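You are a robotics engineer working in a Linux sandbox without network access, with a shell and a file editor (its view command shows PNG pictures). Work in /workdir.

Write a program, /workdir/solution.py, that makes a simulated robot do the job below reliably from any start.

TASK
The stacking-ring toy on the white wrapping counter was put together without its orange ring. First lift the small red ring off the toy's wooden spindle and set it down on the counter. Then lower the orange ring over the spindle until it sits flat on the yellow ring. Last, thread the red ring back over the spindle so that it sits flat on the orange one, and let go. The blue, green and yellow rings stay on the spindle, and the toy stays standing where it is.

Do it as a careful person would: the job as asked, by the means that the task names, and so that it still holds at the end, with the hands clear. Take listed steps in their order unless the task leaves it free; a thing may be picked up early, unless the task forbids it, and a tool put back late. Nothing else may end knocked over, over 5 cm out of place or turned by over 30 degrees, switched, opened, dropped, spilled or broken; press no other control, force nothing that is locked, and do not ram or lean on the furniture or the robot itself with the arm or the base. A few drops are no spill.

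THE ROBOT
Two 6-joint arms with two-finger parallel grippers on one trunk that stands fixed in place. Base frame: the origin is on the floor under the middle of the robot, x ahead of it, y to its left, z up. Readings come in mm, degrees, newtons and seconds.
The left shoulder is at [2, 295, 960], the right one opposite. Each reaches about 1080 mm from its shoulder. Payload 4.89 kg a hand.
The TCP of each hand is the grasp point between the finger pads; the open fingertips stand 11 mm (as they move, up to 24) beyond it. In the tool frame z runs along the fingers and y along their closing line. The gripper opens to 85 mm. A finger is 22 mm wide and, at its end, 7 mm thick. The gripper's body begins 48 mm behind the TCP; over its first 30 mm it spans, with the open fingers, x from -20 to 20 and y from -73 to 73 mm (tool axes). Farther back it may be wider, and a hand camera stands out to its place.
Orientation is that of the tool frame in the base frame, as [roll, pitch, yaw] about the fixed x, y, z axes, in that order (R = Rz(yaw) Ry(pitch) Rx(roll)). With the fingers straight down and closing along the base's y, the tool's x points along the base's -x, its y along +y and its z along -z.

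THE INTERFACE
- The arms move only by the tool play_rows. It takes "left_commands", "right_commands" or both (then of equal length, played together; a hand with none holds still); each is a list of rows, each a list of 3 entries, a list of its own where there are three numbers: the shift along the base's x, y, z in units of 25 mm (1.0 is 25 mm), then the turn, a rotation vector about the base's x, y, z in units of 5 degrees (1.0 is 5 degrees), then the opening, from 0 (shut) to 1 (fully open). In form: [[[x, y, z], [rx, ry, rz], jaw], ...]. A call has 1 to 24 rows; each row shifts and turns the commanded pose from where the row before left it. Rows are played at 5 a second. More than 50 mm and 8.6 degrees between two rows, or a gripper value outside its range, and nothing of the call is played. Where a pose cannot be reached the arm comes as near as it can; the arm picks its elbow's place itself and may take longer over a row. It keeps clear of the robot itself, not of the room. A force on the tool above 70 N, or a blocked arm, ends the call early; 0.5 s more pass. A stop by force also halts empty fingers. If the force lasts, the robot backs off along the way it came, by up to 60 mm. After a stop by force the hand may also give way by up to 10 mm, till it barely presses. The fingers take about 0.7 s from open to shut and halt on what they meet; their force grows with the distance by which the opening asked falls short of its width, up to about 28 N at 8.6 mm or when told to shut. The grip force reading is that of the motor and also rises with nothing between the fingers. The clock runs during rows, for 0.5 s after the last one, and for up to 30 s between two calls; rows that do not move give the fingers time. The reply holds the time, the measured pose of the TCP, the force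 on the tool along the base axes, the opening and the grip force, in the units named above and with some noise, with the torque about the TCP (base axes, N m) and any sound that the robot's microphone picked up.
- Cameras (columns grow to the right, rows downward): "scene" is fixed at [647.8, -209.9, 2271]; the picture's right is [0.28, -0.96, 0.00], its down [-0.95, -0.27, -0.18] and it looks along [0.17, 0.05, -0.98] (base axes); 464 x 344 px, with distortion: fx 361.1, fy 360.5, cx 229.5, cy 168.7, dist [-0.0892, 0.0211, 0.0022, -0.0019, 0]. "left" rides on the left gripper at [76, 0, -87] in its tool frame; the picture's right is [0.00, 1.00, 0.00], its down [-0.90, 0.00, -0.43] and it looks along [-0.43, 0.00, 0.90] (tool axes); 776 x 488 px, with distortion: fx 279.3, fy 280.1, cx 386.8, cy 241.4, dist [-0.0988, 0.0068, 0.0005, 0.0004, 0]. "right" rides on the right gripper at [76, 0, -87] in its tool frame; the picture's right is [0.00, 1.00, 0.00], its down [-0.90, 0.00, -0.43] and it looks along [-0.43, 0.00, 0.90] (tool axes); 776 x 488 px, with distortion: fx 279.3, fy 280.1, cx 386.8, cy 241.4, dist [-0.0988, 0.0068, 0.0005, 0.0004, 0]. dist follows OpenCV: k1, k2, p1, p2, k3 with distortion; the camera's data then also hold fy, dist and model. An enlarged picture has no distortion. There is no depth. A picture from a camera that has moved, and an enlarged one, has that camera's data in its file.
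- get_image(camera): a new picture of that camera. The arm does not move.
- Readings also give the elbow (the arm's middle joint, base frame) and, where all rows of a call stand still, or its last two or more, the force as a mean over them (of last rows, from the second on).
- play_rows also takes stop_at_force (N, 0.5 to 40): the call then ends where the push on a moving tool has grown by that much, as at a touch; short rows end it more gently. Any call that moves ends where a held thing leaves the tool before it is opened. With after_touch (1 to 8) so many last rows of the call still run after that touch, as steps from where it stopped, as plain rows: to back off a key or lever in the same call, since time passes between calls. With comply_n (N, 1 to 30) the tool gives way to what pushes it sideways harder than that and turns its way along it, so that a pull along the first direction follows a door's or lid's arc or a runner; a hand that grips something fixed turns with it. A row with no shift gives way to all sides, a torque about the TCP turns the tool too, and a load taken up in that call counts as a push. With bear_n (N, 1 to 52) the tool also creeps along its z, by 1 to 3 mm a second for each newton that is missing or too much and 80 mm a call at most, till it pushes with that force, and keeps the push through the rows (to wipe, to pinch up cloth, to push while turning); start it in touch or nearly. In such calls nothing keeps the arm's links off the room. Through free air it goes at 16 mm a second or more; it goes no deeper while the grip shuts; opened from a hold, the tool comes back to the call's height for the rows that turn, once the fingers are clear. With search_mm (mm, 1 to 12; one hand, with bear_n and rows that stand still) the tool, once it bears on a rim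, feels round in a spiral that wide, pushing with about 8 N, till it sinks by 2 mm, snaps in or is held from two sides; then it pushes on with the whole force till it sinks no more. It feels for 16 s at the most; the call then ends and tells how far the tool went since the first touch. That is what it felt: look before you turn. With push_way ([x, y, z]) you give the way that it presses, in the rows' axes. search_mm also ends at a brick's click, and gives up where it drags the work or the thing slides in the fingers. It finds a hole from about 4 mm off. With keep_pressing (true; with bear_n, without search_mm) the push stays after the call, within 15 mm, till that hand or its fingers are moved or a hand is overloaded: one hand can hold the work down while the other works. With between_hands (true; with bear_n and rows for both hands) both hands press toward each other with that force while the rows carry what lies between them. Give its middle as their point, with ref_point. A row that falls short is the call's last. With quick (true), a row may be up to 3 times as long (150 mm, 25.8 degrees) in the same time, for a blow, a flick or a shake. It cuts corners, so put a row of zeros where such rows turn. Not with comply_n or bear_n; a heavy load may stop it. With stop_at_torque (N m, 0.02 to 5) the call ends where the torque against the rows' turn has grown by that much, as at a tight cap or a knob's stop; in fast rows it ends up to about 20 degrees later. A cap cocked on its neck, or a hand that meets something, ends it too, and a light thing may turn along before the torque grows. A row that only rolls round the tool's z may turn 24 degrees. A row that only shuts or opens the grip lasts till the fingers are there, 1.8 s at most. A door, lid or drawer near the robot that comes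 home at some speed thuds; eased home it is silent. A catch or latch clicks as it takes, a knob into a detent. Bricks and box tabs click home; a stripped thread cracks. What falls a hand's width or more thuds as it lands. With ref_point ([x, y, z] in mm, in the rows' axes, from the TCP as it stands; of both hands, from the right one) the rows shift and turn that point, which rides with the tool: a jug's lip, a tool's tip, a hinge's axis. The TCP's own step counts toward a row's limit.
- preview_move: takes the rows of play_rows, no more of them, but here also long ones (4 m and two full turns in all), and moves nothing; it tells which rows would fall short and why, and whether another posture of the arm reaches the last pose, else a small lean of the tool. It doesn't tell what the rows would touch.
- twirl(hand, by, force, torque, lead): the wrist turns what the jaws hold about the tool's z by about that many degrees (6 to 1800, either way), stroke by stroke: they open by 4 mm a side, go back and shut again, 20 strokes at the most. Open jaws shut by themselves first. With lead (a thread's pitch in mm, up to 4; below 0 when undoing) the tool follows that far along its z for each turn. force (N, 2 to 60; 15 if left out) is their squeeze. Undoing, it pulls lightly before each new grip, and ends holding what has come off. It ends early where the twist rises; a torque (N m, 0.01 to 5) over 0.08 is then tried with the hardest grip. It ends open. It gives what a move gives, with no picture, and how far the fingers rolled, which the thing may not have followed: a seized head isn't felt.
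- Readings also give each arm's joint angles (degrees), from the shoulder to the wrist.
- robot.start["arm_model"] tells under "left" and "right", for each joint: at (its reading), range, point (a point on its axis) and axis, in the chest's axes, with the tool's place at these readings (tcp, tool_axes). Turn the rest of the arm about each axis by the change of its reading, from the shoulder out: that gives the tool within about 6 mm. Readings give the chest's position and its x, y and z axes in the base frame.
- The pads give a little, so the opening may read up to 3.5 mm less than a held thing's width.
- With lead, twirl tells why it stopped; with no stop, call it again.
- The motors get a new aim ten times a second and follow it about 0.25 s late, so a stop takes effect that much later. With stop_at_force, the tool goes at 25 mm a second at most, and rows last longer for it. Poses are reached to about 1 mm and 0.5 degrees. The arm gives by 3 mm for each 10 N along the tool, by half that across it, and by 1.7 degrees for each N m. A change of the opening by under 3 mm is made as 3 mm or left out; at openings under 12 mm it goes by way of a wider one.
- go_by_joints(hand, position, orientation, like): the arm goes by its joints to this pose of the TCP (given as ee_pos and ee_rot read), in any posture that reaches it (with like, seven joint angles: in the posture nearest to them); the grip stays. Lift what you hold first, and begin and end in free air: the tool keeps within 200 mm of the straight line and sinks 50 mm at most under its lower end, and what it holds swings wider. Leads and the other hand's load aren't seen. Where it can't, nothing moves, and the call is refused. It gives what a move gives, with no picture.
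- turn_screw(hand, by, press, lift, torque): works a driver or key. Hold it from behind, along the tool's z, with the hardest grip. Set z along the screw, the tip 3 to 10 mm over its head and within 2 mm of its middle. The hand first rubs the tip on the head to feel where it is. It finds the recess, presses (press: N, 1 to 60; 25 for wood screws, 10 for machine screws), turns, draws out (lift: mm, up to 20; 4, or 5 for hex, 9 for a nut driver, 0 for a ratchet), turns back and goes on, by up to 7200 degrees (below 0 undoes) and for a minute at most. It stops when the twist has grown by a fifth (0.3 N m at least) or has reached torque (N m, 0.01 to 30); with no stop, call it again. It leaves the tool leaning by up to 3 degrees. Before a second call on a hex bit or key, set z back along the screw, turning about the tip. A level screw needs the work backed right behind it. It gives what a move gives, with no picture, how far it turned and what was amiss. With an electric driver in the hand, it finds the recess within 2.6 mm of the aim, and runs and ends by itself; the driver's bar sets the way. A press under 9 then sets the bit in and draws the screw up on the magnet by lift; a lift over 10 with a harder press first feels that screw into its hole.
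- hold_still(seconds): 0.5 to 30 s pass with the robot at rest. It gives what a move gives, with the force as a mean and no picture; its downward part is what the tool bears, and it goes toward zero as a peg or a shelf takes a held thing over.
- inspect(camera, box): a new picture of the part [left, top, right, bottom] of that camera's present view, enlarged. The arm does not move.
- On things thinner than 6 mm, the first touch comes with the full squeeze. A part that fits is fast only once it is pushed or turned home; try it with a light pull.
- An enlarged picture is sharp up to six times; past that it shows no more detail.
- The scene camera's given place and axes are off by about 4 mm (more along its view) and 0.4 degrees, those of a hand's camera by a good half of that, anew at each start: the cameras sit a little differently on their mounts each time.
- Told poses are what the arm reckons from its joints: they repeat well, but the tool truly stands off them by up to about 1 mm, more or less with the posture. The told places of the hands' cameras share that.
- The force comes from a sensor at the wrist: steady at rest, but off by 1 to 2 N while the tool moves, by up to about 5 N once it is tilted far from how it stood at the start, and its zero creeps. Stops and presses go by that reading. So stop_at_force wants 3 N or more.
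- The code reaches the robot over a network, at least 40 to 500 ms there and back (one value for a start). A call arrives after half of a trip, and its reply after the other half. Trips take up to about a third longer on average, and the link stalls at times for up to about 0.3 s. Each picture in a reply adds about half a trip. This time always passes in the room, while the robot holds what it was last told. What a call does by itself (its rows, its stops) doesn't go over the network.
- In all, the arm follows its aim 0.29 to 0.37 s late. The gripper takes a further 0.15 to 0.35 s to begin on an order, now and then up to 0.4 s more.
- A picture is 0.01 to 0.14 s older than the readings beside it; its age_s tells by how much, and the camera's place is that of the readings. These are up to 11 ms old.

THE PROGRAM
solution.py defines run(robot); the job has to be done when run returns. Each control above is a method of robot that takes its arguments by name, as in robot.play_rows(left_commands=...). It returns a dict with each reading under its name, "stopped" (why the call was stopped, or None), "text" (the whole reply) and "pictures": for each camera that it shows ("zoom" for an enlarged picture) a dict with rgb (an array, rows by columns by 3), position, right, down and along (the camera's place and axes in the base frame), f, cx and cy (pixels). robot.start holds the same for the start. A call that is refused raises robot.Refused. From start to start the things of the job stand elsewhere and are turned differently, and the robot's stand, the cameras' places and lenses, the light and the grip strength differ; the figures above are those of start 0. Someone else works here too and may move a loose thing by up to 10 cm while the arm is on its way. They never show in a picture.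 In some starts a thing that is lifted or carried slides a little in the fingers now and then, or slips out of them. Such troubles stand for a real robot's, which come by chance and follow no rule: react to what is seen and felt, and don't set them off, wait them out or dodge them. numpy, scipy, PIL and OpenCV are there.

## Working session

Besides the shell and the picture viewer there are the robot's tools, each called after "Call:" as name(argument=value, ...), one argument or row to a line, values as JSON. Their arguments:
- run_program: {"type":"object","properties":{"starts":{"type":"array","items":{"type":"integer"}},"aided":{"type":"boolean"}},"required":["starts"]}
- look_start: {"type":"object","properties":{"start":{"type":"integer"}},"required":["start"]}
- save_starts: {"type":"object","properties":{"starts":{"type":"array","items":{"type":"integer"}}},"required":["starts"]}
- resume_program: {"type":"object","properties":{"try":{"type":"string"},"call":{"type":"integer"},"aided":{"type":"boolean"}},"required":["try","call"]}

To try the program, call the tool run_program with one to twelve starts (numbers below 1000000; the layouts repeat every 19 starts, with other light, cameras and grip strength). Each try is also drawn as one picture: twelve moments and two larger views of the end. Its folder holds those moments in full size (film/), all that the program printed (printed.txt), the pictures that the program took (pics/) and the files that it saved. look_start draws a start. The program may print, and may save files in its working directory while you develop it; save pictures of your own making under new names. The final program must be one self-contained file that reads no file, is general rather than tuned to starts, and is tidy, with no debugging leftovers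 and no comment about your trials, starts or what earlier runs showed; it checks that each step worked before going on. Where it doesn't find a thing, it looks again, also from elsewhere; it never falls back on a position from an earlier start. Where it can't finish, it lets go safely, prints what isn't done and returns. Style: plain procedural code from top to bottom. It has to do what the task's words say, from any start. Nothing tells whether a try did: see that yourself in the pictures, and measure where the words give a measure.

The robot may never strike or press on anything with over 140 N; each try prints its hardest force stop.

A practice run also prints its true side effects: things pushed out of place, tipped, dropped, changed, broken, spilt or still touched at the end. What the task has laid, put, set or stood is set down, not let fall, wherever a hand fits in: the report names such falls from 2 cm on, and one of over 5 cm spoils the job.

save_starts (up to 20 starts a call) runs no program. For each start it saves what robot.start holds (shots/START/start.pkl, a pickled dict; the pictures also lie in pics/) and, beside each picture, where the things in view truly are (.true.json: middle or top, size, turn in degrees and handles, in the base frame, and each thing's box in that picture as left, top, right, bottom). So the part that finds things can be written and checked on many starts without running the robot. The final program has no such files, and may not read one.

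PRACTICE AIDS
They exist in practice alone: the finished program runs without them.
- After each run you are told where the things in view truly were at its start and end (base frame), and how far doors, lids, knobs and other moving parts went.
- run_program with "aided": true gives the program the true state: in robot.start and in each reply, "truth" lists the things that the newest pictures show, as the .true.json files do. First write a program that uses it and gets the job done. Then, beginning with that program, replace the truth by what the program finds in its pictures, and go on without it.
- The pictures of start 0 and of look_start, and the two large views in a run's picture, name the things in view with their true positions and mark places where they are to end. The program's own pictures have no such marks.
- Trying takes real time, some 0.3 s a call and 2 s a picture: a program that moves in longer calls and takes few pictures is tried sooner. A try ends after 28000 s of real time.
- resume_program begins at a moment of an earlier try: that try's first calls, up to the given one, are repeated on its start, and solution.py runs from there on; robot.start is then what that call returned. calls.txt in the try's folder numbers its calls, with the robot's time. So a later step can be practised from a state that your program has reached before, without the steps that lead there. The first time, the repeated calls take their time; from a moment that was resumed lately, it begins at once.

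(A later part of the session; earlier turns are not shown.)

View /workdir/m1.png

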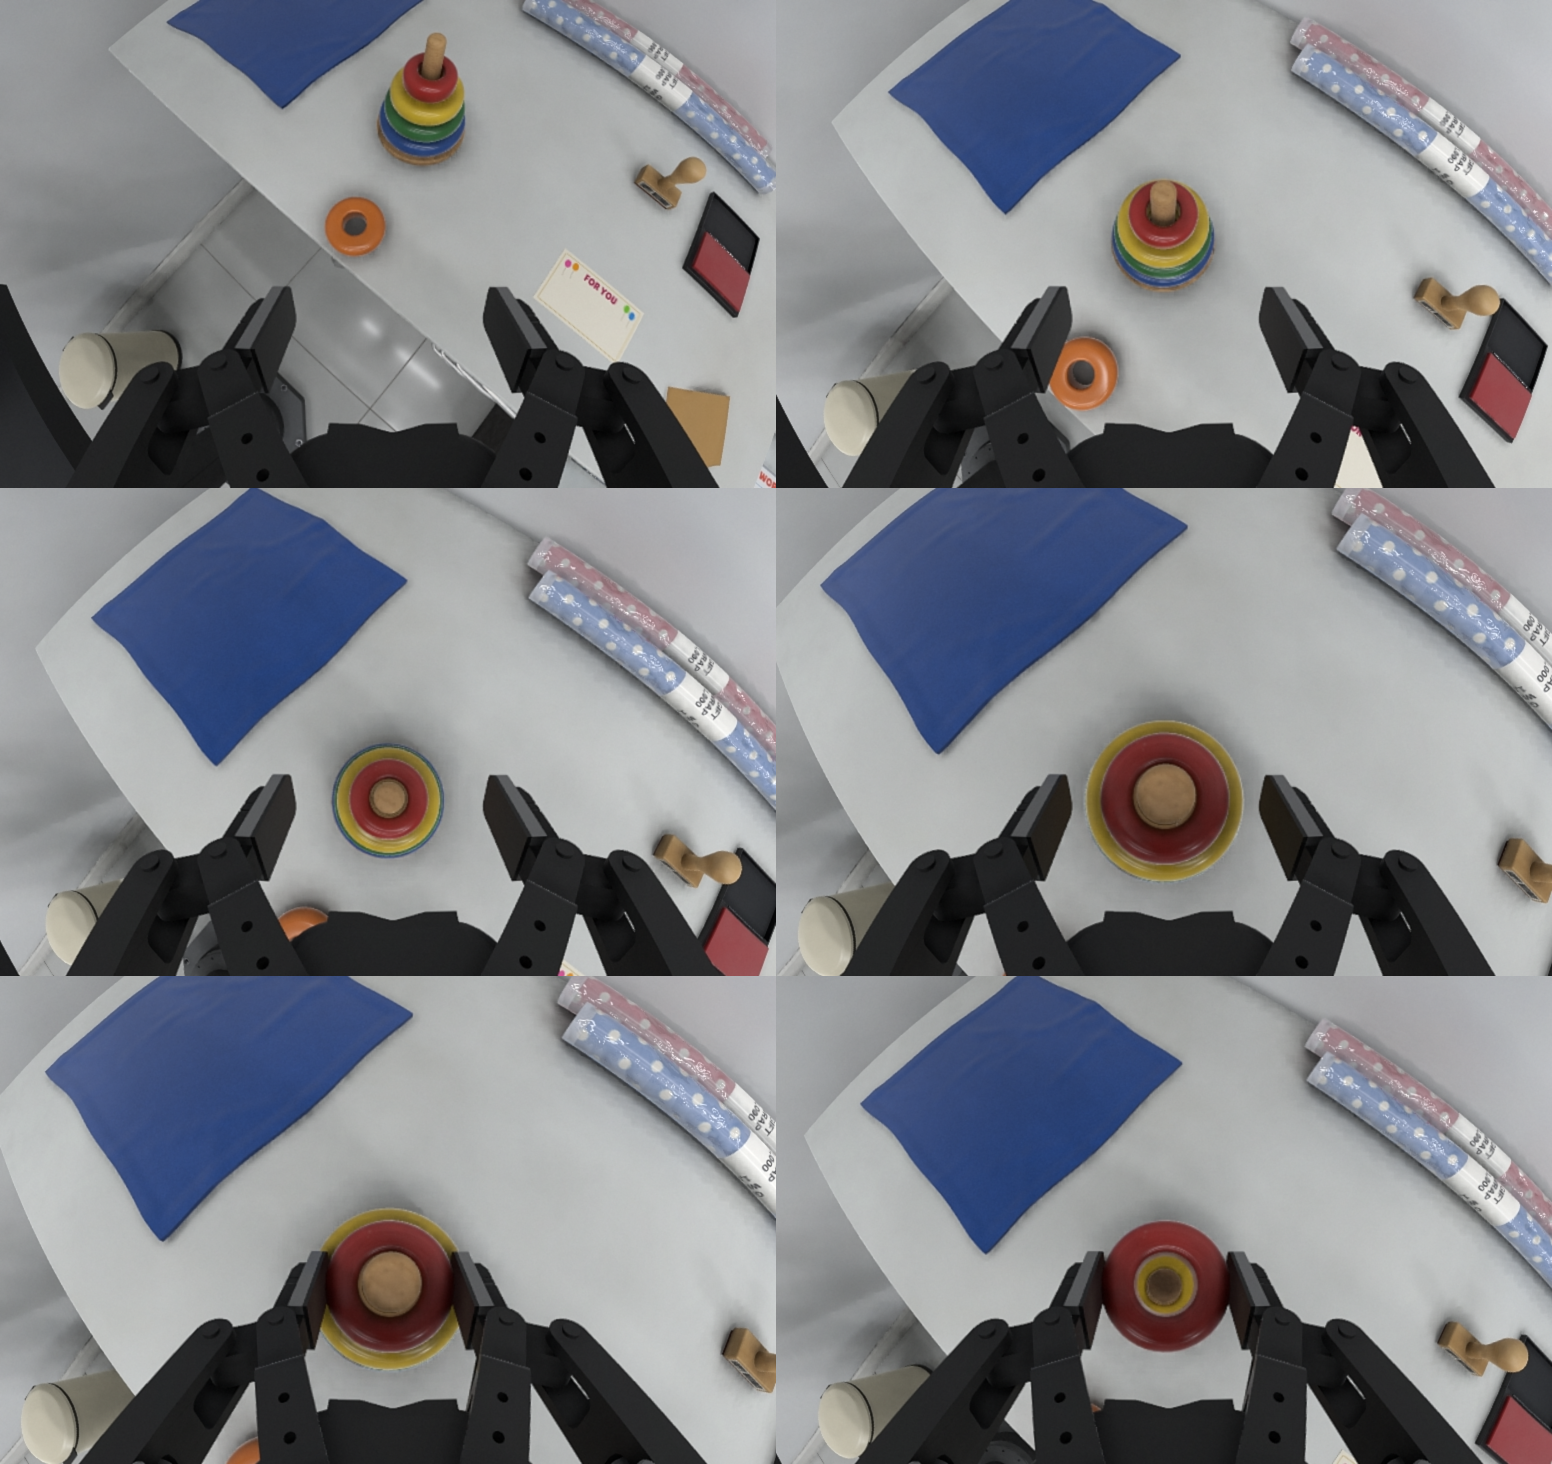

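View /workdir/m2.png

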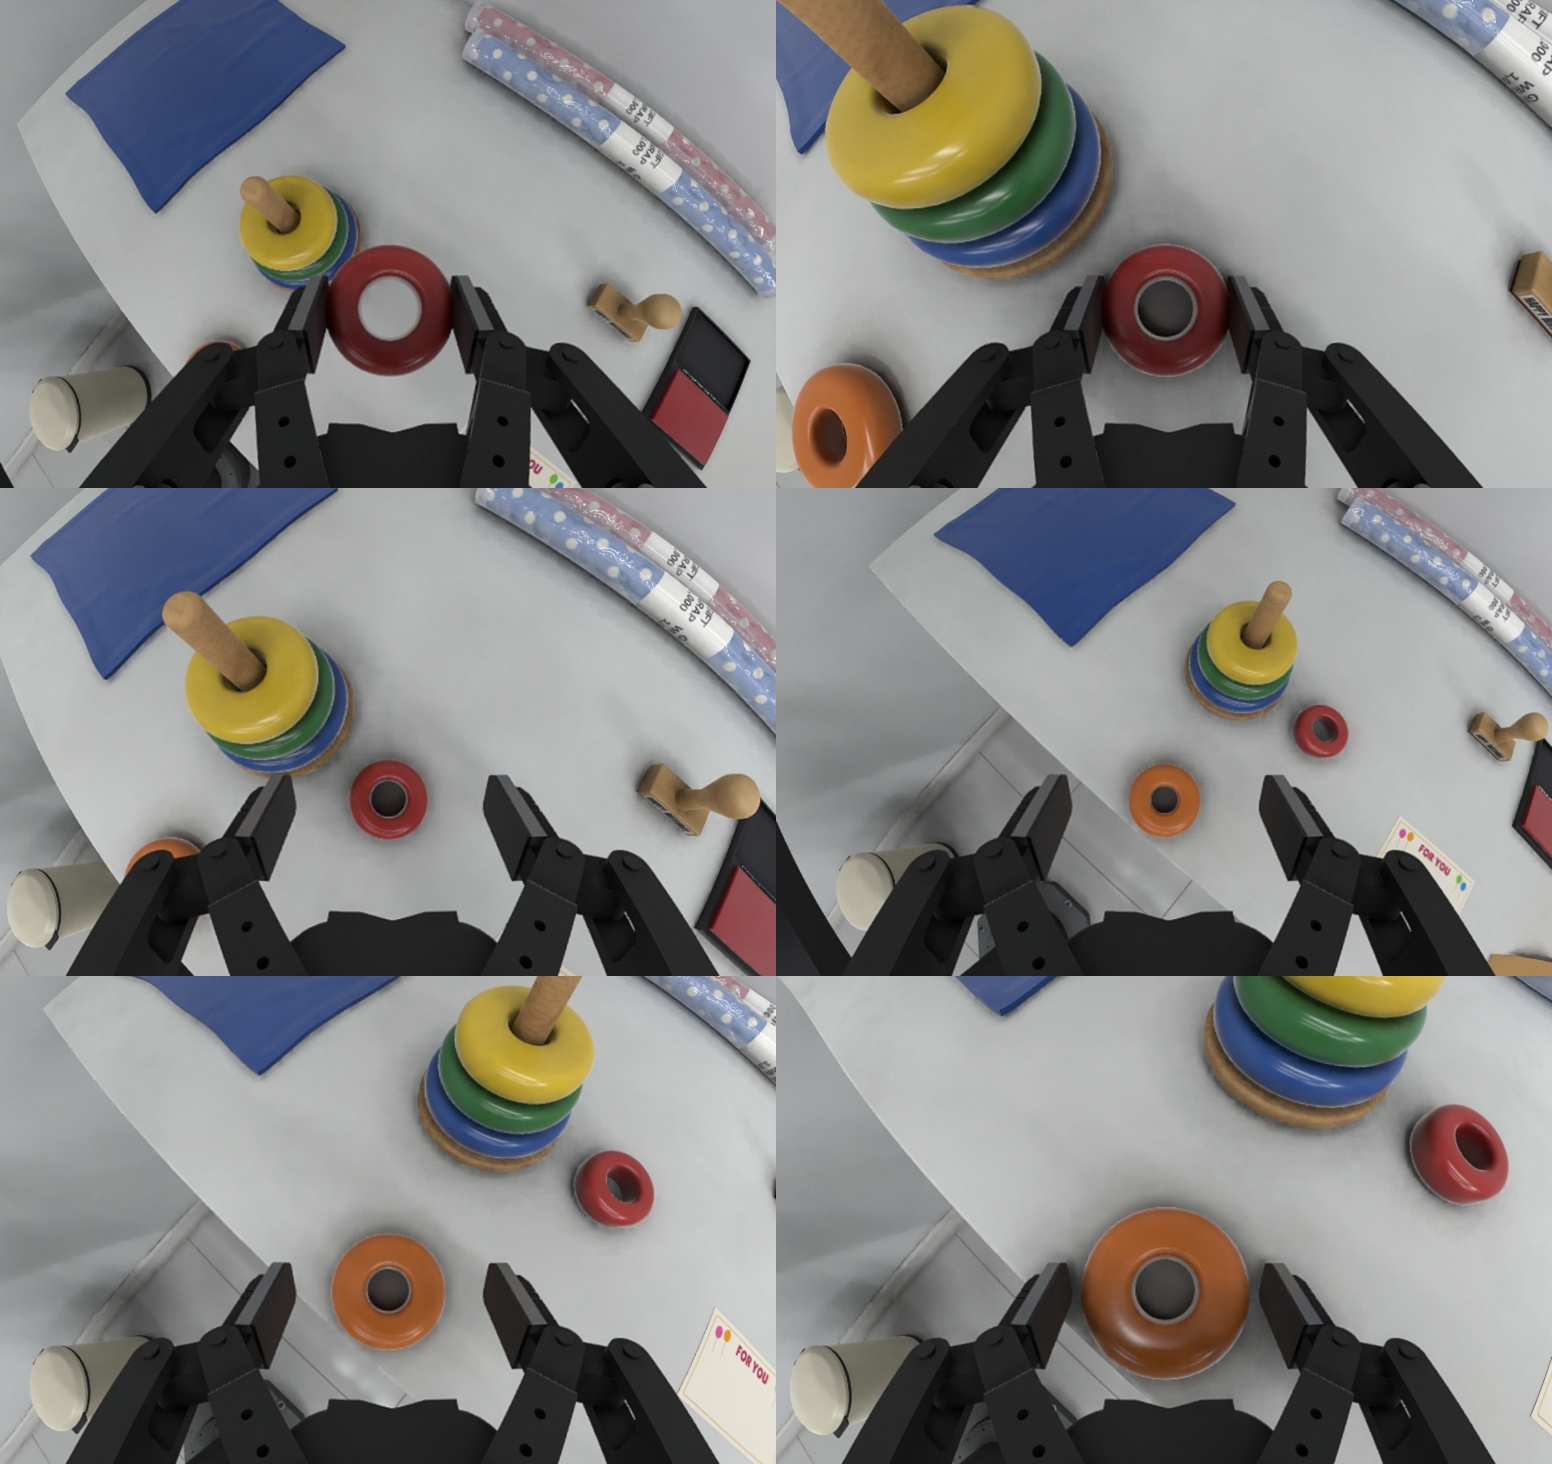

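View /workdir/m3.png

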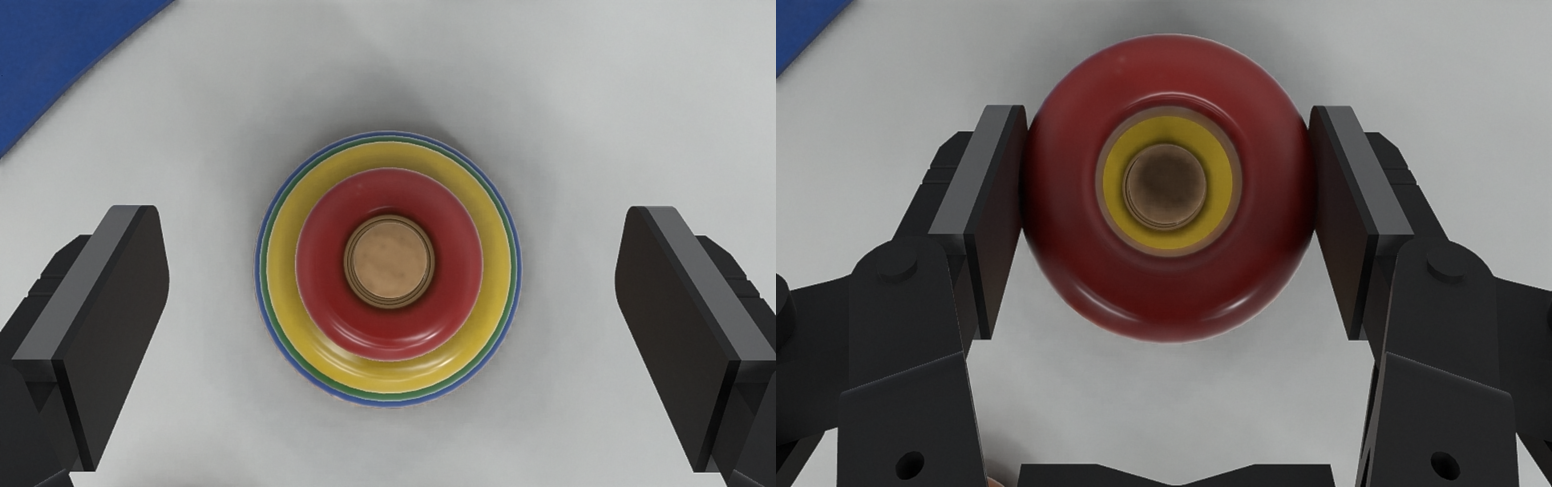

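```bash
cd /workdir; cat > solution.py <<'E'
import numpy as np, pickle
from scipy.spatial.transform import Rotation as Ro

def RR(psi,th):
    p,t=np.radians([psi,th]); z=np.array([np.sin(t)*np.cos(p),np.sin(t)*np.sin(p),-np.cos(t)]); x=np.array([np.cos(t)*np.cos(p),np.cos(t)*np.sin(p),np.sin(t)])
    return np.c_[x,np.cross(z,x),z]

def run(robot):
    hand='right'
    st={'r':robot.start,'psi':180.,'th':0.,'jaw':1.}
    log=[]; tr={t['name']:t for t in robot.start['truth']}
    def move(P,psi=None,th=None,jaw=None,step=35,**kw):
        r=st['r']; p0=np.array(r[hand+'_ee_pos']); R=Ro.from_euler('xyz',r[hand+'_ee_rot'],degrees=True).as_matrix()
        psi=st['psi'] if psi is None else psi; th=st['th'] if th is None else th; jaw=st['jaw'] if jaw is None else jaw
        n=int(max(1,np.ceil(np.linalg.norm(P-p0)/step),np.ceil(np.hypot(psi-st['psi'],th-st['th'])/7.5)))
        rows=[]
        for i in range(1,n+1):
            Rn=RR(st['psi']+(psi-st['psi'])*i/n,st['th']+(th-st['th'])*i/n)
            rows.append([list((P-p0)/n/25),list(np.degrees(Ro.from_matrix(Rn@R.T).as_rotvec())/5),jaw]); R=Rn
        if 'stop_at_force' not in kw: rows+= [[[0,0,0],[0,0,0],jaw]]*2
        for i in range(0,len(rows),24):
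            r=robot.play_rows(**{hand+'_commands':rows[i:i+24]},**kw)
            if r['stopped']: break
        st.update(r=r,psi=psi,th=th,jaw=jaw)
        print('move',np.round(P,1),'->',r[hand+'_ee_pos'],r[hand+'_ee_rot'],r[hand+'_contact_force'],r[hand+'_finger_gap'],r[hand+'_gripper_force'],r['stopped'],r['clock'],[ (k,r[k]) for k in r if 'sound' in k or 'hear' in k])
        return r
    def snap(tag):
        r=robot.get_image(camera=hand); log.append((tag,r,st['r'])); pickle.dump(log,open('log.pkl','wb'))
        tr.update({t['name']:t for t in r['truth']})
        print('   snap',tag,[(t['name'][:6],t['centre'],t['tilt']) for t in r['truth'] if t['name'] in('red ring','orange ring','stacking rings')])
        return r
    C=lambda n:np.array(tr[n]['centre'])
    def gt(c,tip,H=9.5):
        R=RR(st['psi'],st['th']); s=H/(np.sin(np.radians(40))+np.cos(np.radians(40)))
        return c-R@np.array([-11+s,0,tip-s])
    tcp=lambda:np.array(st['r'][hand+'_ee_pos'])
    toy=C('stacking rings')
    robot.play_rows(left_commands=[[[-0.6,0.6,0],[0,0,0],1]]*6)
    move(np.array([620,-200,1170.]),45,0)
    move(np.array([toy[0]-110,toy[1]-90,1170.]),45,40); snap('survey')
    def pick(name,tip,hi):
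        for k in range(2):
            c=C(name); move(gt(c,tip)+[0,0,hi]); snap('hover '+name)
        move(gt(C(name),tip)+[0,0,20],step=20); snap('near '+name)
        move(gt(C(name),tip),step=5,stop_at_force=5); move(gt(C(name),tip)); snap('at '+name)
        move(tcp(),jaw=0); snap('shut '+name)
    def thread(name,tip,z):
        p=tcp(); move(np.r_[p[:2],gt(np.array([0,0,1058]),tip)[2]],step=15); snap('up '+name)
        t=C('stacking rings'); t[2]=1058
        move(gt(t,tip)+[-46,-46,0],step=20); snap('beside '+name)
        t=C('stacking rings'); t[2]=1058
        move(gt(t,tip)+[3,-4,0],step=20); snap('off '+name)
        move(tcp()+t-C(name)); snap('over '+name)
        move(tcp()+[0,0,z-4-1058],step=4,stop_at_force=4); snap('seated '+name)
        move(tcp(),jaw=1); move(tcp()+[0,0,80],step=15); snap('left '+name)
        move(tcp()+[-80,-80,0]); snap('check '+name)
    pick('red ring',19.8,80)
    move(tcp()+[0,0,70],step=8); snap('lifted')
    move(tcp()+[0,-130,0],step=20); snap('carried')
    move(tcp()+[0,0,-125],step=20); move(tcp()+[0,0,-30],step=3,stop_at_force=4); snap('down')
    move(tcp(),jaw=1); move(tcp()+[0,0,150],step=25); snap('left')
    pick('orange ring',16.8,150)
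    thread('orange ring',16.8,988)
    pick('red ring',19.8,150)
    thread('red ring',19.8,1010)
E
```

```text
(no output)
```

Call:
run_program(
  starts=[1,2,3,4,5,6,7,9,10,15,16,17],
  aided=true,
)

```text
start 1: the program ran to its end; ended at 106 s after 77 calls; force stops 0; side effects: ring toy red tipped; picture: runs/003_start1/film.png
truly, at the start (base frame, mm): red ring middle [810.0, 0.0, 988.0], turned -90.0 degrees; wrapping counter top [910.0, -50.0, 900.0], turned -90.0 degrees; orange ring middle [648.0, -70.0, 911.0], turned -88.0 degrees; stacking rings middle [810.0, 0.0, 967.0], turned -90.0 degrees; gift card middle [760.0, -300.0, 900.0], turned -90.0 degrees; yellow ring middle [810.0, 0.0, 967.0], turned -90.0 degrees; green ring middle [810.0, 0.0, 945.0], turned -90.0 degrees
truly, at the end (base frame, mm): red ring middle [810.0, -1.0, 1026.0], turned 157.0 degrees; wrapping counter top [910.0, -50.0, 900.0], turned -90.0 degrees; orange ring middle [819.0, 17.0, 988.0], turned -94.0 degrees; stacking rings middle [819.0, 17.0, 967.0], turned -91.0 degrees; yellow ring middle [819.0, 17.0, 967.0], turned -91.0 degrees; green ring middle [819.0, 17.0, 945.0], turned -91.0 degrees; blue ring middle [819.0, 17.0, 924.0], turned -91.0 degrees; gift card middle [760.0, -300.0, 900.0], turned -90.0 degrees; birthday stamp middle [960.0, -300.0, 939.0], turned -90.0 degrees
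truly, parts that move: top wrapping unit drawer slides from 0 (shut) to 475 (open) mm: 0 at the start, 0 to 0 on the way, 0 at the end; ink pad lid turns from 0 (shut) to 180 (open) degrees: 179.3 at the start, 179.3 to 179.3 on the way, 179.3 at the end; second wrapping unit drawer slides from 0 (shut) to 475 (open) mm: 0 at the start, 0 to 0 on the way, 0 at the end
 [798.4, -89.1, 939.8] [179.9, -40.1, 44.8] [-0.3, -0.2, -0.1] 85.3 0.1 None 83.9 []
   snap at red ring [('red ri', [802.0, -86.0, 927.0], 90), ('orange', [810.0, 0.0, 988.0], 0), ('stacki', [810.0, 0.0, 967.0], 0)]
move [798.4 -89.1 939.8] -> [798.4, -89.2, 940.0] [179.9, -39.8, 45.3] [-0.4, -0.4, -0.3] 61.3 39.9 None 86.4 []
   snap shut red ring [('red ri', [803.0, -86.0, 927.0], 90), ('orange', [810.0, 0.0, 988.0], 0), ('stacki', [810.0, 0.0, 967.0], 0)]
move [ 798.4  -89.2 1070.7] -> [798.5, -89.4, 1069.9] [179.9, -39.8, 45.3] [-0.1, -0.2, -1.5] 61.3 40.7 None 89.8 []
   snap up red ring [('red ri', [803.0, -86.0, 1058.0], 90), ('orange', [810.0, 0.0, 988.0], 0), ('stacki', [810.0, 0.0, 967.0], 0)]
move [ 760.4  -49.6 1070.7] -> [759.6, -49.8, 1071.1] [179.9, -40.3, 44.7] [0.1, -0.1, -0.8] 61.3 40.7 None 92.0 []
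   snap beside red ring [('red ri', [764.0, -47.0, 1059.0], 91), ('orange', [810.0, 0.0, 988.0], 0), ('stacki', [810.0, 0.0, 967.0], 0)]
move [ 809.4   -7.6 1070.7] -> [809.0, -7.8, 1070.6] [179.9, -39.8, 45.3] [-0.8, -0.8, -1.2] 61.3 40.9 None 94.3 []
   snap off red ring [('red ri', [813.0, -5.0, 1058.0], 86), ('orange', [819.0, 12.0, 988.0], 0), ('stacki', [819.0, 13.0, 967.0], 0)]
move [ 806.    -2.8 1070.6] -> [806.1, -2.9, 1070.5] [-179.8, -40.1, 44.7] [0.1, -1.0, -1.1] 61.3 40.5 None 96.1 []
   snap over red ring [('red ri', [811.0, 0.0, 1058.0], 87), ('orange', [818.0, 16.0, 988.0], 0), ('stacki', [819.0, 16.0, 967.0], 0)]
move [ 806.1   -2.9 1018.5] -> [806.0, -2.8, 1039.4] [-179.8, -40.1, 44.7] [0.0, -0.2, 0.4] 61.3 40.5 stopped in row 10 (right hand): the force on the tool changed by as much as was asked; the commanded pose now lies on the row's line, as far along as the tool got 99.1 []
   snap seated red ring [('red ri', [811.0, 0.0, 1027.0], 87), ('orange', [819.0, 17.0, 988.0], 0), ('stacki', [819.0, 17.0, 967.0], 0)]
move [ 806.    -2.8 1039.4] -> [806.8, -2.1, 1039.1] [179.6, -40.1, 45.6] [-0.3, 0.0, -0.1] 85.3 0.1 None 100.8 []
move [ 806.8   -2.1 1119.1] -> [806.5, -2.8, 1119.0] [-179.8, -39.6, 44.7] [-0.1, 0.2, -1.0] 85.3 0.1 None 103.3 []
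   snap left red ring [('red ri', [810.0, -1.0, 1026.0], 90), ('orange', [819.0, 17.0, 988.0], 0), ('stacki', [819.0, 17.0, 967.0], 0)]
move [ 726.5  -82.8 1119. ] -> [726.5, -82.9, 1119.3] [-179.8, -40.1, 44.6] [0.3, -0.1, -0.2] 85.3 0.1 None 105.7 []
   snap check red ring [('red ri', [810.0, -1.0, 1026.0], 90), ('orange', [819.0, 17.0, 988.0], 0), ('stacki', [819.0, 17.0, 967.0], 0)]

start 2: the program ran to its end; ended at 110 s after 77 calls; force stops 0; side effects: none; picture: runs/003_start2/film.png
truly, at the start (base frame, mm): red ring middle [910.0, -50.0, 988.0], turned -90.0 degrees; wrapping counter top [1010.0, -100.0, 900.0], turned -90.0 degrees; orange ring middle [759.0, 73.0, 911.0], turned -60.0 degrees; stacking rings middle [910.0, -50.0, 967.0], turned -90.0 degrees
truly, at the end (base frame, mm): red ring middle [910.0, -50.0, 1010.0], turned -91.0 degrees; wrapping counter top [1010.0, -100.0, 900.0], turned -90.0 degrees; orange ring middle [910.0, -50.0, 988.0], turned -61.0 degrees; stacking rings middle [910.0, -50.0, 967.0], turned -90.0 degrees; yellow ring middle [910.0, -50.0, 967.0], turned -90.0 degrees; green ring middle [910.0, -50.0, 945.0], turned -90.0 degrees; blue ring middle [910.0, -50.0, 924.0], turned -90.0 degrees; gift card middle [860.0, -350.0, 900.0], turned -90.0 degrees; birthday stamp middle [1060.0, -350.0, 939.0], turned -90.0 degrees; top wrapping unit drawer middle [957.0, -400.0, 779.0], slid to 0.0 (shut 0.0, open 475.0)
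truly, parts that move: top wrapping unit drawer slides from 0 (shut) to 475 (open) mm: 0 at the start, 0 to 0 on the way, 0 at the end; ink pad lid turns from 0 (shut) to 180 (open) degrees: 179.3 at the start, 179.3 to 179.3 on the way, 179.3 at the end; second wrapping unit drawer slides from 0 (shut) to 475 (open) mm: 0 at the start, 0 to 0 on the way, 0 at the end; cleaning cupboard door turns from 0 (shut) to 108 (open) degrees: 0 at the start, 0 to 0 on the way, 0 at the end
.0, 44.7] [-1.2, -1.3, 1.1] 85.2 0.0 None 86.2 []
   snap at red ring [('red ri', [911.0, -182.0, 911.0], 0), ('orange', [910.0, -50.0, 988.0], 0), ('stacki', [910.0, -50.0, 967.0], 0)]
move [ 907.8 -185.1  924. ] -> [907.8, -185.2, 924.1] [179.7, -39.8, 45.1] [-0.8, -0.9, 0.8] 56.4 36.2 None 88.7 []
   snap shut red ring [('red ri', [912.0, -183.0, 911.0], 0), ('orange', [910.0, -50.0, 988.0], 0), ('stacki', [910.0, -50.0, 967.0], 0)]
move [ 907.8 -185.2 1070.7] -> [908.0, -185.4, 1071.0] [-180.0, -40.4, 45.5] [-0.4, -1.9, 0.4] 56.4 35.9 None 92.3 []
   snap up red ring [('red ri', [912.0, -183.0, 1057.0], 1), ('orange', [910.0, -50.0, 988.0], 0), ('stacki', [910.0, -50.0, 967.0], 0)]
move [ 860.4  -99.6 1070.7] -> [860.2, -99.2, 1070.3] [179.9, -39.7, 45.0] [-0.6, -1.5, 0.6] 56.4 35.4 None 95.0 []
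   snap beside red ring [('red ri', [864.0, -97.0, 1057.0], 0), ('orange', [910.0, -50.0, 988.0], 0), ('stacki', [910.0, -50.0, 967.0], 0)]
move [ 909.4  -57.6 1070.7] -> [909.2, -57.4, 1070.4] [-179.9, -40.4, 44.8] [-0.4, -2.0, 1.4] 56.4 35.9 None 97.3 []
   snap off red ring [('red ri', [914.0, -55.0, 1057.0], 1), ('orange', [910.0, -50.0, 988.0], 0), ('stacki', [910.0, -50.0, 967.0], 0)]
move [ 905.2  -52.4 1071.4] -> [905.7, -52.5, 1071.6] [179.9, -39.7, 45.0] [-1.2, -1.0, 1.0] 56.4 35.7 None 99.2 []
   snap over red ring [('red ri', [910.0, -50.0, 1058.0], 0), ('orange', [910.0, -50.0, 988.0], 0), ('stacki', [910.0, -50.0, 967.0], 0)]
move [ 905.7  -52.5 1019.6] -> [905.4, -52.2, 1022.9] [179.8, -39.8, 45.0] [0.2, -0.8, 3.1] 56.4 35.6 stopped in row 13 (right hand): the force on the tool changed by as much as was asked; the commanded pose now lies on the row's line, as far along as the tool got 103.1 []
   snap seated red ring [('red ri', [910.0, -50.0, 1010.0], 0), ('orange', [910.0, -50.0, 988.0], 0), ('stacki', [910.0, -50.0, 967.0], 0)]
move [ 905.4  -52.2 1022.9] -> [905.4, -52.3, 1022.9] [-179.6, -40.0, 44.6] [-0.5, -0.8, 2.1] 85.2 0.2 None 105.0 []
move [ 905.4  -52.3 1102.9] -> [905.6, -52.6, 1102.9] [-179.9, -40.4, 45.3] [-0.3, -1.7, 0.9] 85.2 0.0 None 107.4 []
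   snap left red ring [('red ri', [910.0, -50.0, 1010.0], 0), ('orange', [910.0, -50.0, 988.0], 0), ('stacki', [910.0, -50.0, 967.0], 0)]
move [ 825.6 -132.6 1102.9] -> [825.3, -132.5, 1102.9] [179.9, -39.7, 45.0] [0.4, -0.6, 1.3] 85.2 0.0 None 109.9 []
   snap check red ring [('red ri', [910.0, -50.0, 1010.0], 0), ('orange', [910.0, -50.0, 988.0], 0), ('stacki', [910.0, -50.0, 967.0], 0)]

start 3: the program ran to its end; ended at 118 s after 77 calls; force stops 0; side effects: none; picture: runs/003_start3/film.png
truly, at the start (base frame, mm): red ring middle [910.0, -50.0, 988.0], turned -90.0 degrees; wrapping counter top [1010.0, -100.0, 900.0], turned -90.0 degrees; orange ring middle [766.0, 38.0, 911.0], turned 159.0 degrees; stacking rings middle [910.0, -50.0, 967.0], turned -90.0 degrees
truly, at the end (base frame, mm): red ring middle [910.0, -50.0, 1010.0], turned -91.0 degrees; wrapping counter top [1010.0, -100.0, 900.0], turned -90.0 degrees; orange ring middle [910.0, -50.0, 988.0], turned 158.0 degrees; stacking rings middle [910.0, -50.0, 967.0], turned -90.0 degrees; yellow ring middle [910.0, -50.0, 967.0], turned -90.0 degrees; green ring middle [910.0, -50.0, 945.0], turned -90.0 degrees; blue ring middle [910.0, -50.0, 924.0], turned -90.0 degrees; gift card middle [860.0, -350.0, 900.0], turned -90.0 degrees; birthday stamp middle [1060.0, -350.0, 939.0], turned -90.0 degrees; top wrapping unit drawer middle [957.0, -400.0, 779.0], slid to 0.0 (shut 0.0, open 475.0)
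truly, parts that move: top wrapping unit drawer slides from 0 (shut) to 475 (open) mm: 0 at the start, 0 to 0 on the way, 0 at the end; ink pad lid turns from 0 (shut) to 180 (open) degrees: 179.3 at the start, 179.3 to 179.3 on the way, 179.3 at the end; second wrapping unit drawer slides from 0 (shut) to 475 (open) mm: 0 at the start, 0 to 0 on the way, 0 at the end; cleaning cupboard door turns from 0 (shut) to 108 (open) degrees: 0 at the start, 0 to 0 on the way, 0 at the end
.0] [1.5, -1.0, -0.1] 85.3 0.1 None 92.5 []
   snap at red ring [('red ri', [910.0, -180.0, 911.0], 0), ('orange', [910.0, -50.0, 988.0], 0), ('stacki', [910.0, -50.0, 967.0], 0)]
move [ 906.1 -184.   924.1] -> [906.4, -183.5, 924.2] [179.9, -39.9, 45.0] [1.8, -0.8, -0.7] 56.3 32.5 None 95.2 []
   snap shut red ring [('red ri', [910.0, -180.0, 911.0], 0), ('orange', [910.0, -50.0, 988.0], 0), ('stacki', [910.0, -50.0, 967.0], 0)]
move [ 906.4 -183.5 1070.7] -> [906.2, -183.1, 1071.1] [180.0, -39.9, 45.0] [2.1, -0.9, -1.4] 56.3 32.9 None 99.0 []
   snap up red ring [('red ri', [910.0, -180.0, 1058.0], 0), ('orange', [910.0, -50.0, 988.0], 0), ('stacki', [910.0, -50.0, 967.0], 0)]
move [ 860.4  -99.6 1070.7] -> [860.6, -100.0, 1070.2] [180.0, -39.9, 45.0] [1.4, -1.5, -1.2] 56.3 32.6 None 101.8 []
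   snap beside red ring [('red ri', [865.0, -97.0, 1057.0], 0), ('orange', [910.0, -50.0, 988.0], 0), ('stacki', [910.0, -50.0, 967.0], 0)]
move [ 909.4  -57.6 1070.7] -> [908.7, -57.3, 1070.4] [-179.8, -40.2, 44.9] [1.4, -1.4, -0.8] 56.3 32.9 None 104.5 []
   snap off red ring [('red ri', [913.0, -54.0, 1057.0], 0), ('orange', [910.0, -50.0, 988.0], 0), ('stacki', [910.0, -50.0, 967.0], 0)]
move [ 905.7  -53.3 1071.4] -> [906.3, -53.0, 1071.7] [-179.8, -40.2, 44.9] [1.9, -2.2, -0.6] 56.3 32.1 None 106.5 []
   snap over red ring [('red ri', [910.0, -50.0, 1058.0], 0), ('orange', [910.0, -50.0, 988.0], 0), ('stacki', [910.0, -50.0, 967.0], 0)]
move [ 906.3  -53.  1019.7] -> [906.3, -53.3, 1023.2] [-179.9, -39.7, 45.0] [1.5, -1.4, 1.3] 56.3 32.6 stopped in row 13 (right hand): the force on the tool changed by as much as was asked; the commanded pose now lies on the row's line, as far along as the tool got 110.6 []
   snap seated red ring [('red ri', [910.0, -50.0, 1010.0], 0), ('orange', [910.0, -50.0, 988.0], 0), ('stacki', [910.0, -50.0, 967.0], 0)]
move [ 906.3  -53.3 1023.2] -> [906.2, -53.2, 1023.2] [179.5, -40.2, 45.4] [1.8, -0.7, -0.2] 85.3 0.0 None 112.6 []
move [ 906.2  -53.2 1103.2] -> [906.0, -53.3, 1103.1] [-179.9, -40.2, 45.0] [1.6, -1.5, -0.9] 85.3 0.1 None 115.2 []
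   snap left red ring [('red ri', [910.0, -50.0, 1010.0], 0), ('orange', [910.0, -50.0, 988.0], 0), ('stacki', [910.0, -50.0, 967.0], 0)]
move [ 826.  -133.3 1103.1] -> [826.2, -133.5, 1103.0] [-179.9, -39.7, 45.0] [1.5, -0.9, -0.2] 85.3 0.0 None 117.8 []
   snap check red ring [('red ri', [910.0, -50.0, 1010.0], 0), ('orange', [910.0, -50.0, 988.0], 0), ('stacki', [910.0, -50.0, 967.0], 0)]

start 4: the program ran to its end; ended at 99 s after 77 calls; force stops 0; side effects: none; picture: runs/003_start4/film.png
truly, at the start (base frame, mm): red ring middle [910.0, -50.0, 988.0], turned -90.0 degrees; wrapping counter top [1010.0, -100.0, 900.0], turned -90.0 degrees; orange ring middle [746.0, -145.0, 911.0], turned 177.0 degrees; stacking rings middle [910.0, -50.0, 967.0], turned -90.0 degrees
truly, at the end (base frame, mm): red ring middle [910.0, -50.0, 1010.0], turned -91.0 degrees; wrapping counter top [1010.0, -100.0, 900.0], turned -90.0 degrees; orange ring middle [910.0, -49.0, 988.0], turned 177.0 degrees; stacking rings middle [910.0, -50.0, 967.0], turned -90.0 degrees; yellow ring middle [910.0, -50.0, 967.0], turned -90.0 degrees; green ring middle [910.0, -50.0, 945.0], turned -90.0 degrees; blue ring middle [910.0, -50.0, 924.0], turned -90.0 degrees; gift card middle [860.0, -350.0, 900.0], turned -90.0 degrees; birthday stamp middle [1060.0, -350.0, 939.0], turned -90.0 degrees; top wrapping unit drawer middle [957.0, -400.0, 779.0], slid to 0.0 (shut 0.0, open 475.0)
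truly, parts that move: top wrapping unit drawer slides from 0 (shut) to 475 (open) mm: 0 at the start, 0 to 0 on the way, 0 at the end; ink pad lid turns from 0 (shut) to 180 (open) degrees: 179.3 at the start, 179.3 to 179.3 on the way, 179.3 at the end; second wrapping unit drawer slides from 0 (shut) to 475 (open) mm: 0 at the start, 0 to 0 on the way, 0 at the end
 [-179.8, -40.1, 44.5] [-0.6, 0.2, 0.5] 85.0 0.1 None 77.6 []
   snap at red ring [('red ri', [910.0, -180.0, 911.0], 0), ('orange', [910.0, -49.0, 988.0], 0), ('stacki', [910.0, -50.0, 967.0], 0)]
move [ 906.3 -183.7  924.1] -> [906.2, -183.6, 924.2] [179.5, -40.0, 45.5] [0.0, 0.3, 3.0] 56.6 36.7 None 79.8 []
   snap shut red ring [('red ri', [910.0, -180.0, 911.0], 0), ('orange', [910.0, -49.0, 988.0], 0), ('stacki', [910.0, -50.0, 967.0], 0)]
move [ 906.2 -183.6 1070.7] -> [906.2, -183.7, 1070.5] [-179.6, -40.0, 44.9] [0.0, 0.2, 0.4] 56.6 36.3 None 83.2 []
   snap up red ring [('red ri', [910.0, -180.0, 1057.0], 1), ('orange', [910.0, -49.0, 988.0], 0), ('stacki', [910.0, -50.0, 967.0], 0)]
move [ 860.4  -99.6 1070.7] -> [860.9, -99.3, 1070.8] [179.7, -40.1, 45.1] [-0.9, 0.4, 0.2] 56.6 36.3 None 85.5 []
   snap beside red ring [('red ri', [865.0, -96.0, 1057.0], 0), ('orange', [910.0, -49.0, 988.0], 0), ('stacki', [910.0, -50.0, 967.0], 0)]
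move [ 909.4  -57.6 1070.7] -> [908.9, -58.0, 1071.0] [179.7, -40.1, 45.1] [-0.2, 0.2, 0.4] 56.6 36.2 None 87.6 []
   snap off red ring [('red ri', [913.0, -54.0, 1058.0], 0), ('orange', [910.0, -49.0, 988.0], 0), ('stacki', [910.0, -50.0, 967.0], 0)]
move [ 905.9  -54.  1071. ] -> [905.7, -54.2, 1071.0] [-179.8, -39.7, 44.8] [-0.6, 0.4, 0.1] 56.6 36.0 None 89.2 []
   snap over red ring [('red ri', [910.0, -50.0, 1057.0], 0), ('orange', [910.0, -49.0, 988.0], 0), ('stacki', [910.0, -50.0, 967.0], 0)]
move [ 905.7  -54.2 1019. ] -> [905.7, -53.9, 1023.2] [-179.8, -40.4, 44.8] [-0.2, 0.3, 0.7] 56.6 36.1 stopped in row 13 (right hand): the force on the tool changed by as much as was asked; the commanded pose now lies on the row's line, as far along as the tool got 92.8 []
   snap seated red ring [('red ri', [910.0, -50.0, 1010.0], 0), ('orange', [910.0, -49.0, 988.0], 0), ('stacki', [910.0, -50.0, 967.0], 0)]
move [ 905.7  -53.9 1023.2] -> [905.8, -53.8, 1023.2] [-179.8, -39.7, 45.3] [-0.1, 0.0, -0.1] 85.0 0.0 None 94.3 []
move [ 905.8  -53.8 1103.2] -> [905.6, -53.8, 1103.0] [179.7, -40.0, 45.1] [-1.0, 0.4, 0.0] 85.0 0.0 None 96.7 []
   snap left red ring [('red ri', [910.0, -50.0, 1010.0], 0), ('orange', [910.0, -49.0, 988.0], 0), ('stacki', [910.0, -50.0, 967.0], 0)]
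move [ 825.6 -133.8 1103. ] -> [825.9, -133.8, 1103.0] [179.9, -40.0, 44.8] [-0.8, 0.3, 0.1] 85.0 0.0 None 98.9 []
   snap check red ring [('red ri', [910.0, -50.0, 1010.0], 0), ('orange', [910.0, -49.0, 988.0], 0), ('stacki', [910.0, -50.0, 967.0], 0)]

start 5: the program ran to its end; ended at 97 s after 77 calls; force stops 0; side effects: none; picture: runs/003_start5/film.png
truly, at the start (base frame, mm): red ring middle [810.0, -50.0, 988.0], turned -90.0 degrees; wrapping counter top [910.0, -100.0, 900.0], turned -90.0 degrees; orange ring middle [694.0, -61.0, 911.0], turned 174.0 degrees; stacking rings middle [810.0, -50.0, 967.0], turned -90.0 degrees; gift card middle [760.0, -350.0, 900.0], turned -90.0 degrees; yellow ring middle [810.0, -50.0, 967.0], turned -90.0 degrees; green ring middle [810.0, -50.0, 945.0], turned -90.0 degrees
truly, at the end (base frame, mm): red ring middle [810.0, -51.0, 1010.0], turned -93.0 degrees; wrapping counter top [910.0, -100.0, 900.0], turned -90.0 degrees; orange ring middle [811.0, -50.0, 988.0], turned 174.0 degrees; stacking rings middle [810.0, -50.0, 967.0], turned -90.0 degrees; yellow ring middle [810.0, -50.0, 967.0], turned -90.0 degrees; green ring middle [810.0, -50.0, 945.0], turned -90.0 degrees; blue ring middle [810.0, -50.0, 924.0], turned -90.0 degrees; gift card middle [760.0, -350.0, 900.0], turned -90.0 degrees; birthday stamp middle [960.0, -350.0, 939.0], turned -90.0 degrees; top wrapping unit drawer middle [857.0, -400.0, 779.0], slid to 0.0 (shut 0.0, open 475.0)
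truly, parts that move: top wrapping unit drawer slides from 0 (shut) to 475 (open) mm: 0 at the start, 0 to 0 on the way, 0 at the end; ink pad lid turns from 0 (shut) to 180 (open) degrees: 179.3 at the start, 179.3 to 179.3 on the way, 179.3 at the end; second wrapping unit drawer slides from 0 (shut) to 475 (open) mm: 0 at the start, 0 to 0 on the way, 0 at the end
923.8] [-180.0, -39.9, 45.2] [1.2, 0.4, 2.2] 84.9 0.1 None 75.6 []
   snap at red ring [('red ri', [811.0, -180.0, 911.0], 0), ('orange', [811.0, -50.0, 988.0], 0), ('stacki', [810.0, -50.0, 967.0], 0)]
move [ 806.8 -183.7  923.8] -> [806.5, -183.7, 924.2] [179.9, -40.2, 45.0] [0.7, 0.3, 2.1] 56.1 32.0 None 77.8 []
   snap shut red ring [('red ri', [811.0, -180.0, 911.0], 0), ('orange', [811.0, -50.0, 988.0], 0), ('stacki', [810.0, -50.0, 967.0], 0)]
move [ 806.5 -183.7 1070.7] -> [806.5, -183.8, 1070.9] [179.9, -40.2, 45.0] [0.4, 0.4, 1.4] 56.1 31.7 None 81.1 []
   snap up red ring [('red ri', [811.0, -180.0, 1058.0], 0), ('orange', [811.0, -50.0, 988.0], 0), ('stacki', [810.0, -50.0, 967.0], 0)]
move [ 760.4  -99.6 1070.7] -> [760.6, -99.7, 1070.8] [179.8, -39.8, 45.1] [0.9, -0.5, 1.8] 56.1 31.6 None 83.4 []
   snap beside red ring [('red ri', [765.0, -96.0, 1058.0], 0), ('orange', [811.0, -50.0, 988.0], 0), ('stacki', [810.0, -50.0, 967.0], 0)]
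move [ 809.4  -57.6 1070.7] -> [809.7, -57.5, 1070.6] [-179.9, -40.0, 44.9] [1.0, 0.1, 1.5] 56.1 31.1 None 85.5 []
   snap off red ring [('red ri', [814.0, -53.0, 1058.0], 0), ('orange', [811.0, -50.0, 988.0], 0), ('stacki', [810.0, -50.0, 967.0], 0)]
move [ 805.7  -54.5 1070.6] -> [805.2, -54.7, 1070.6] [-179.9, -40.0, 44.9] [1.0, -0.3, 2.0] 56.1 31.6 None 87.0 []
   snap over red ring [('red ri', [810.0, -50.0, 1058.0], 0), ('orange', [811.0, -50.0, 988.0], 0), ('stacki', [810.0, -50.0, 967.0], 0)]
move [ 805.2  -54.7 1018.6] -> [805.4, -54.7, 1022.5] [-179.9, -40.0, 44.9] [1.0, 0.7, 3.0] 56.1 31.4 stopped in row 13 (right hand): the force on the tool changed by as much as was asked; the commanded pose now lies on the row's line, as far along as the tool got 90.6 []
   snap seated red ring [('red ri', [810.0, -51.0, 1010.0], 0), ('orange', [811.0, -50.0, 988.0], 0), ('stacki', [810.0, -50.0, 967.0], 0)]
move [ 805.4  -54.7 1022.5] -> [805.4, -54.7, 1022.5] [-179.9, -40.0, 44.9] [0.8, 0.5, 2.2] 84.9 0.1 None 92.1 []
move [ 805.4  -54.7 1102.5] -> [805.6, -54.7, 1102.5] [-179.9, -40.0, 44.9] [0.7, 0.0, 1.9] 84.9 0.0 None 94.4 []
   snap left red ring [('red ri', [810.0, -51.0, 1010.0], 0), ('orange', [811.0, -50.0, 988.0], 0), ('stacki', [810.0, -50.0, 967.0], 0)]
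move [ 725.6 -134.7 1102.5] -> [725.4, -134.6, 1102.5] [179.7, -40.0, 45.6] [0.8, 0.7, 1.7] 84.9 0.1 None 96.5 []
   snap check red ring [('red ri', [810.0, -51.0, 1010.0], 0), ('orange', [811.0, -50.0, 988.0], 0), ('stacki', [810.0, -50.0, 967.0], 0)]

start 6: the program ran to its end; ended at 101 s after 77 calls; force stops 0; side effects: ring toy orange was dropped, not set down; orange ring was let fall 7 cm into its place; picture: runs/003_start6/film.png
truly, at the start (base frame, mm): red ring middle [910.0, -50.0, 988.0], turned -90.0 degrees; wrapping counter top [1010.0, -100.0, 900.0], turned -90.0 degrees; orange ring middle [758.0, 109.0, 911.0], turned -133.0 degrees; stacking rings middle [910.0, -50.0, 967.0], turned -90.0 degrees
truly, at the end (base frame, mm): red ring middle [910.0, -50.0, 988.0], turned -94.0 degrees; wrapping counter top [1010.0, -100.0, 900.0], turned -90.0 degrees; orange ring middle [766.0, 122.0, 911.0], turned -136.0 degrees; stacking rings middle [910.0, -50.0, 967.0], turned -90.0 degrees; yellow ring middle [910.0, -50.0, 967.0], turned -90.0 degrees; green ring middle [910.0, -50.0, 945.0], turned -90.0 degrees; blue ring middle [910.0, -50.0, 924.0], turned -90.0 degrees; gift card middle [860.0, -350.0, 900.0], turned -90.0 degrees; birthday stamp middle [1060.0, -350.0, 939.0], turned -90.0 degrees; top wrapping unit drawer middle [957.0, -400.0, 779.0], slid to 0.0 (shut 0.0, open 475.0)
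truly, parts that move: top wrapping unit drawer slides from 0 (shut) to 475 (open) mm: 0 at the start, 0 to 0 on the way, 0 at the end; ink pad lid turns from 0 (shut) to 180 (open) degrees: 179.3 at the start, 179.3 to 179.3 on the way, 179.3 at the end; second wrapping unit drawer slides from 0 (shut) to 475 (open) mm: 0 at the start, 0 to 0 on the way, 0 at the end; cleaning cupboard door turns from 0 (shut) to 108 (open) degrees: 0 at the start, 0 to 0 on the way, 0 at the end
 -183.6  923.7] -> [906.8, -183.7, 923.4] [179.9, -39.6, 45.2] [-2.2, 1.1, 0.6] 85.2 0.1 None 78.3 []
move [ 906.4 -183.6  923.7] -> [905.9, -182.8, 924.3] [179.9, -40.1, 44.7] [-1.9, 1.1, 0.2] 85.2 0.1 None 79.6 []
   snap at red ring [('red ri', [910.0, -180.0, 911.0], 0), ('orange', [766.0, 122.0, 911.0], 0), ('stacki', [910.0, -50.0, 967.0], 0)]
move [ 905.9 -182.8  924.3] -> [906.0, -182.9, 924.3] [179.9, -40.1, 45.2] [-1.9, 1.3, 0.2] 56.4 41.5 None 81.8 []
   snap shut red ring [('red ri', [910.0, -180.0, 911.0], 0), ('orange', [766.0, 122.0, 911.0], 0), ('stacki', [910.0, -50.0, 967.0], 0)]
move [ 906.  -182.9 1070.7] -> [906.3, -183.1, 1069.8] [179.9, -40.1, 45.2] [-1.9, 1.1, -0.2] 56.4 41.5 None 85.2 []
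   snap up red ring [('red ri', [910.0, -180.0, 1056.0], 0), ('orange', [766.0, 122.0, 911.0], 0), ('stacki', [910.0, -50.0, 967.0], 0)]
move [ 860.4  -99.6 1070.7] -> [860.1, -100.0, 1070.6] [-180.0, -39.7, 44.7] [-1.5, 1.1, -0.4] 56.4 41.4 None 87.6 []
   snap beside red ring [('red ri', [864.0, -97.0, 1057.0], 0), ('orange', [766.0, 122.0, 911.0], 0), ('stacki', [910.0, -50.0, 967.0], 0)]
move [ 909.4  -57.6 1070.7] -> [908.8, -57.9, 1070.2] [180.0, -40.2, 45.2] [-2.1, 0.7, -0.2] 56.4 41.3 None 89.7 []
   snap off red ring [('red ri', [912.0, -54.0, 1057.0], 0), ('orange', [766.0, 122.0, 911.0], 0), ('stacki', [910.0, -50.0, 967.0], 0)]
move [ 906.8  -53.9 1071.2] -> [907.2, -53.3, 1071.9] [180.0, -40.2, 45.2] [-1.6, 0.6, -0.2] 56.4 41.9 None 91.3 []
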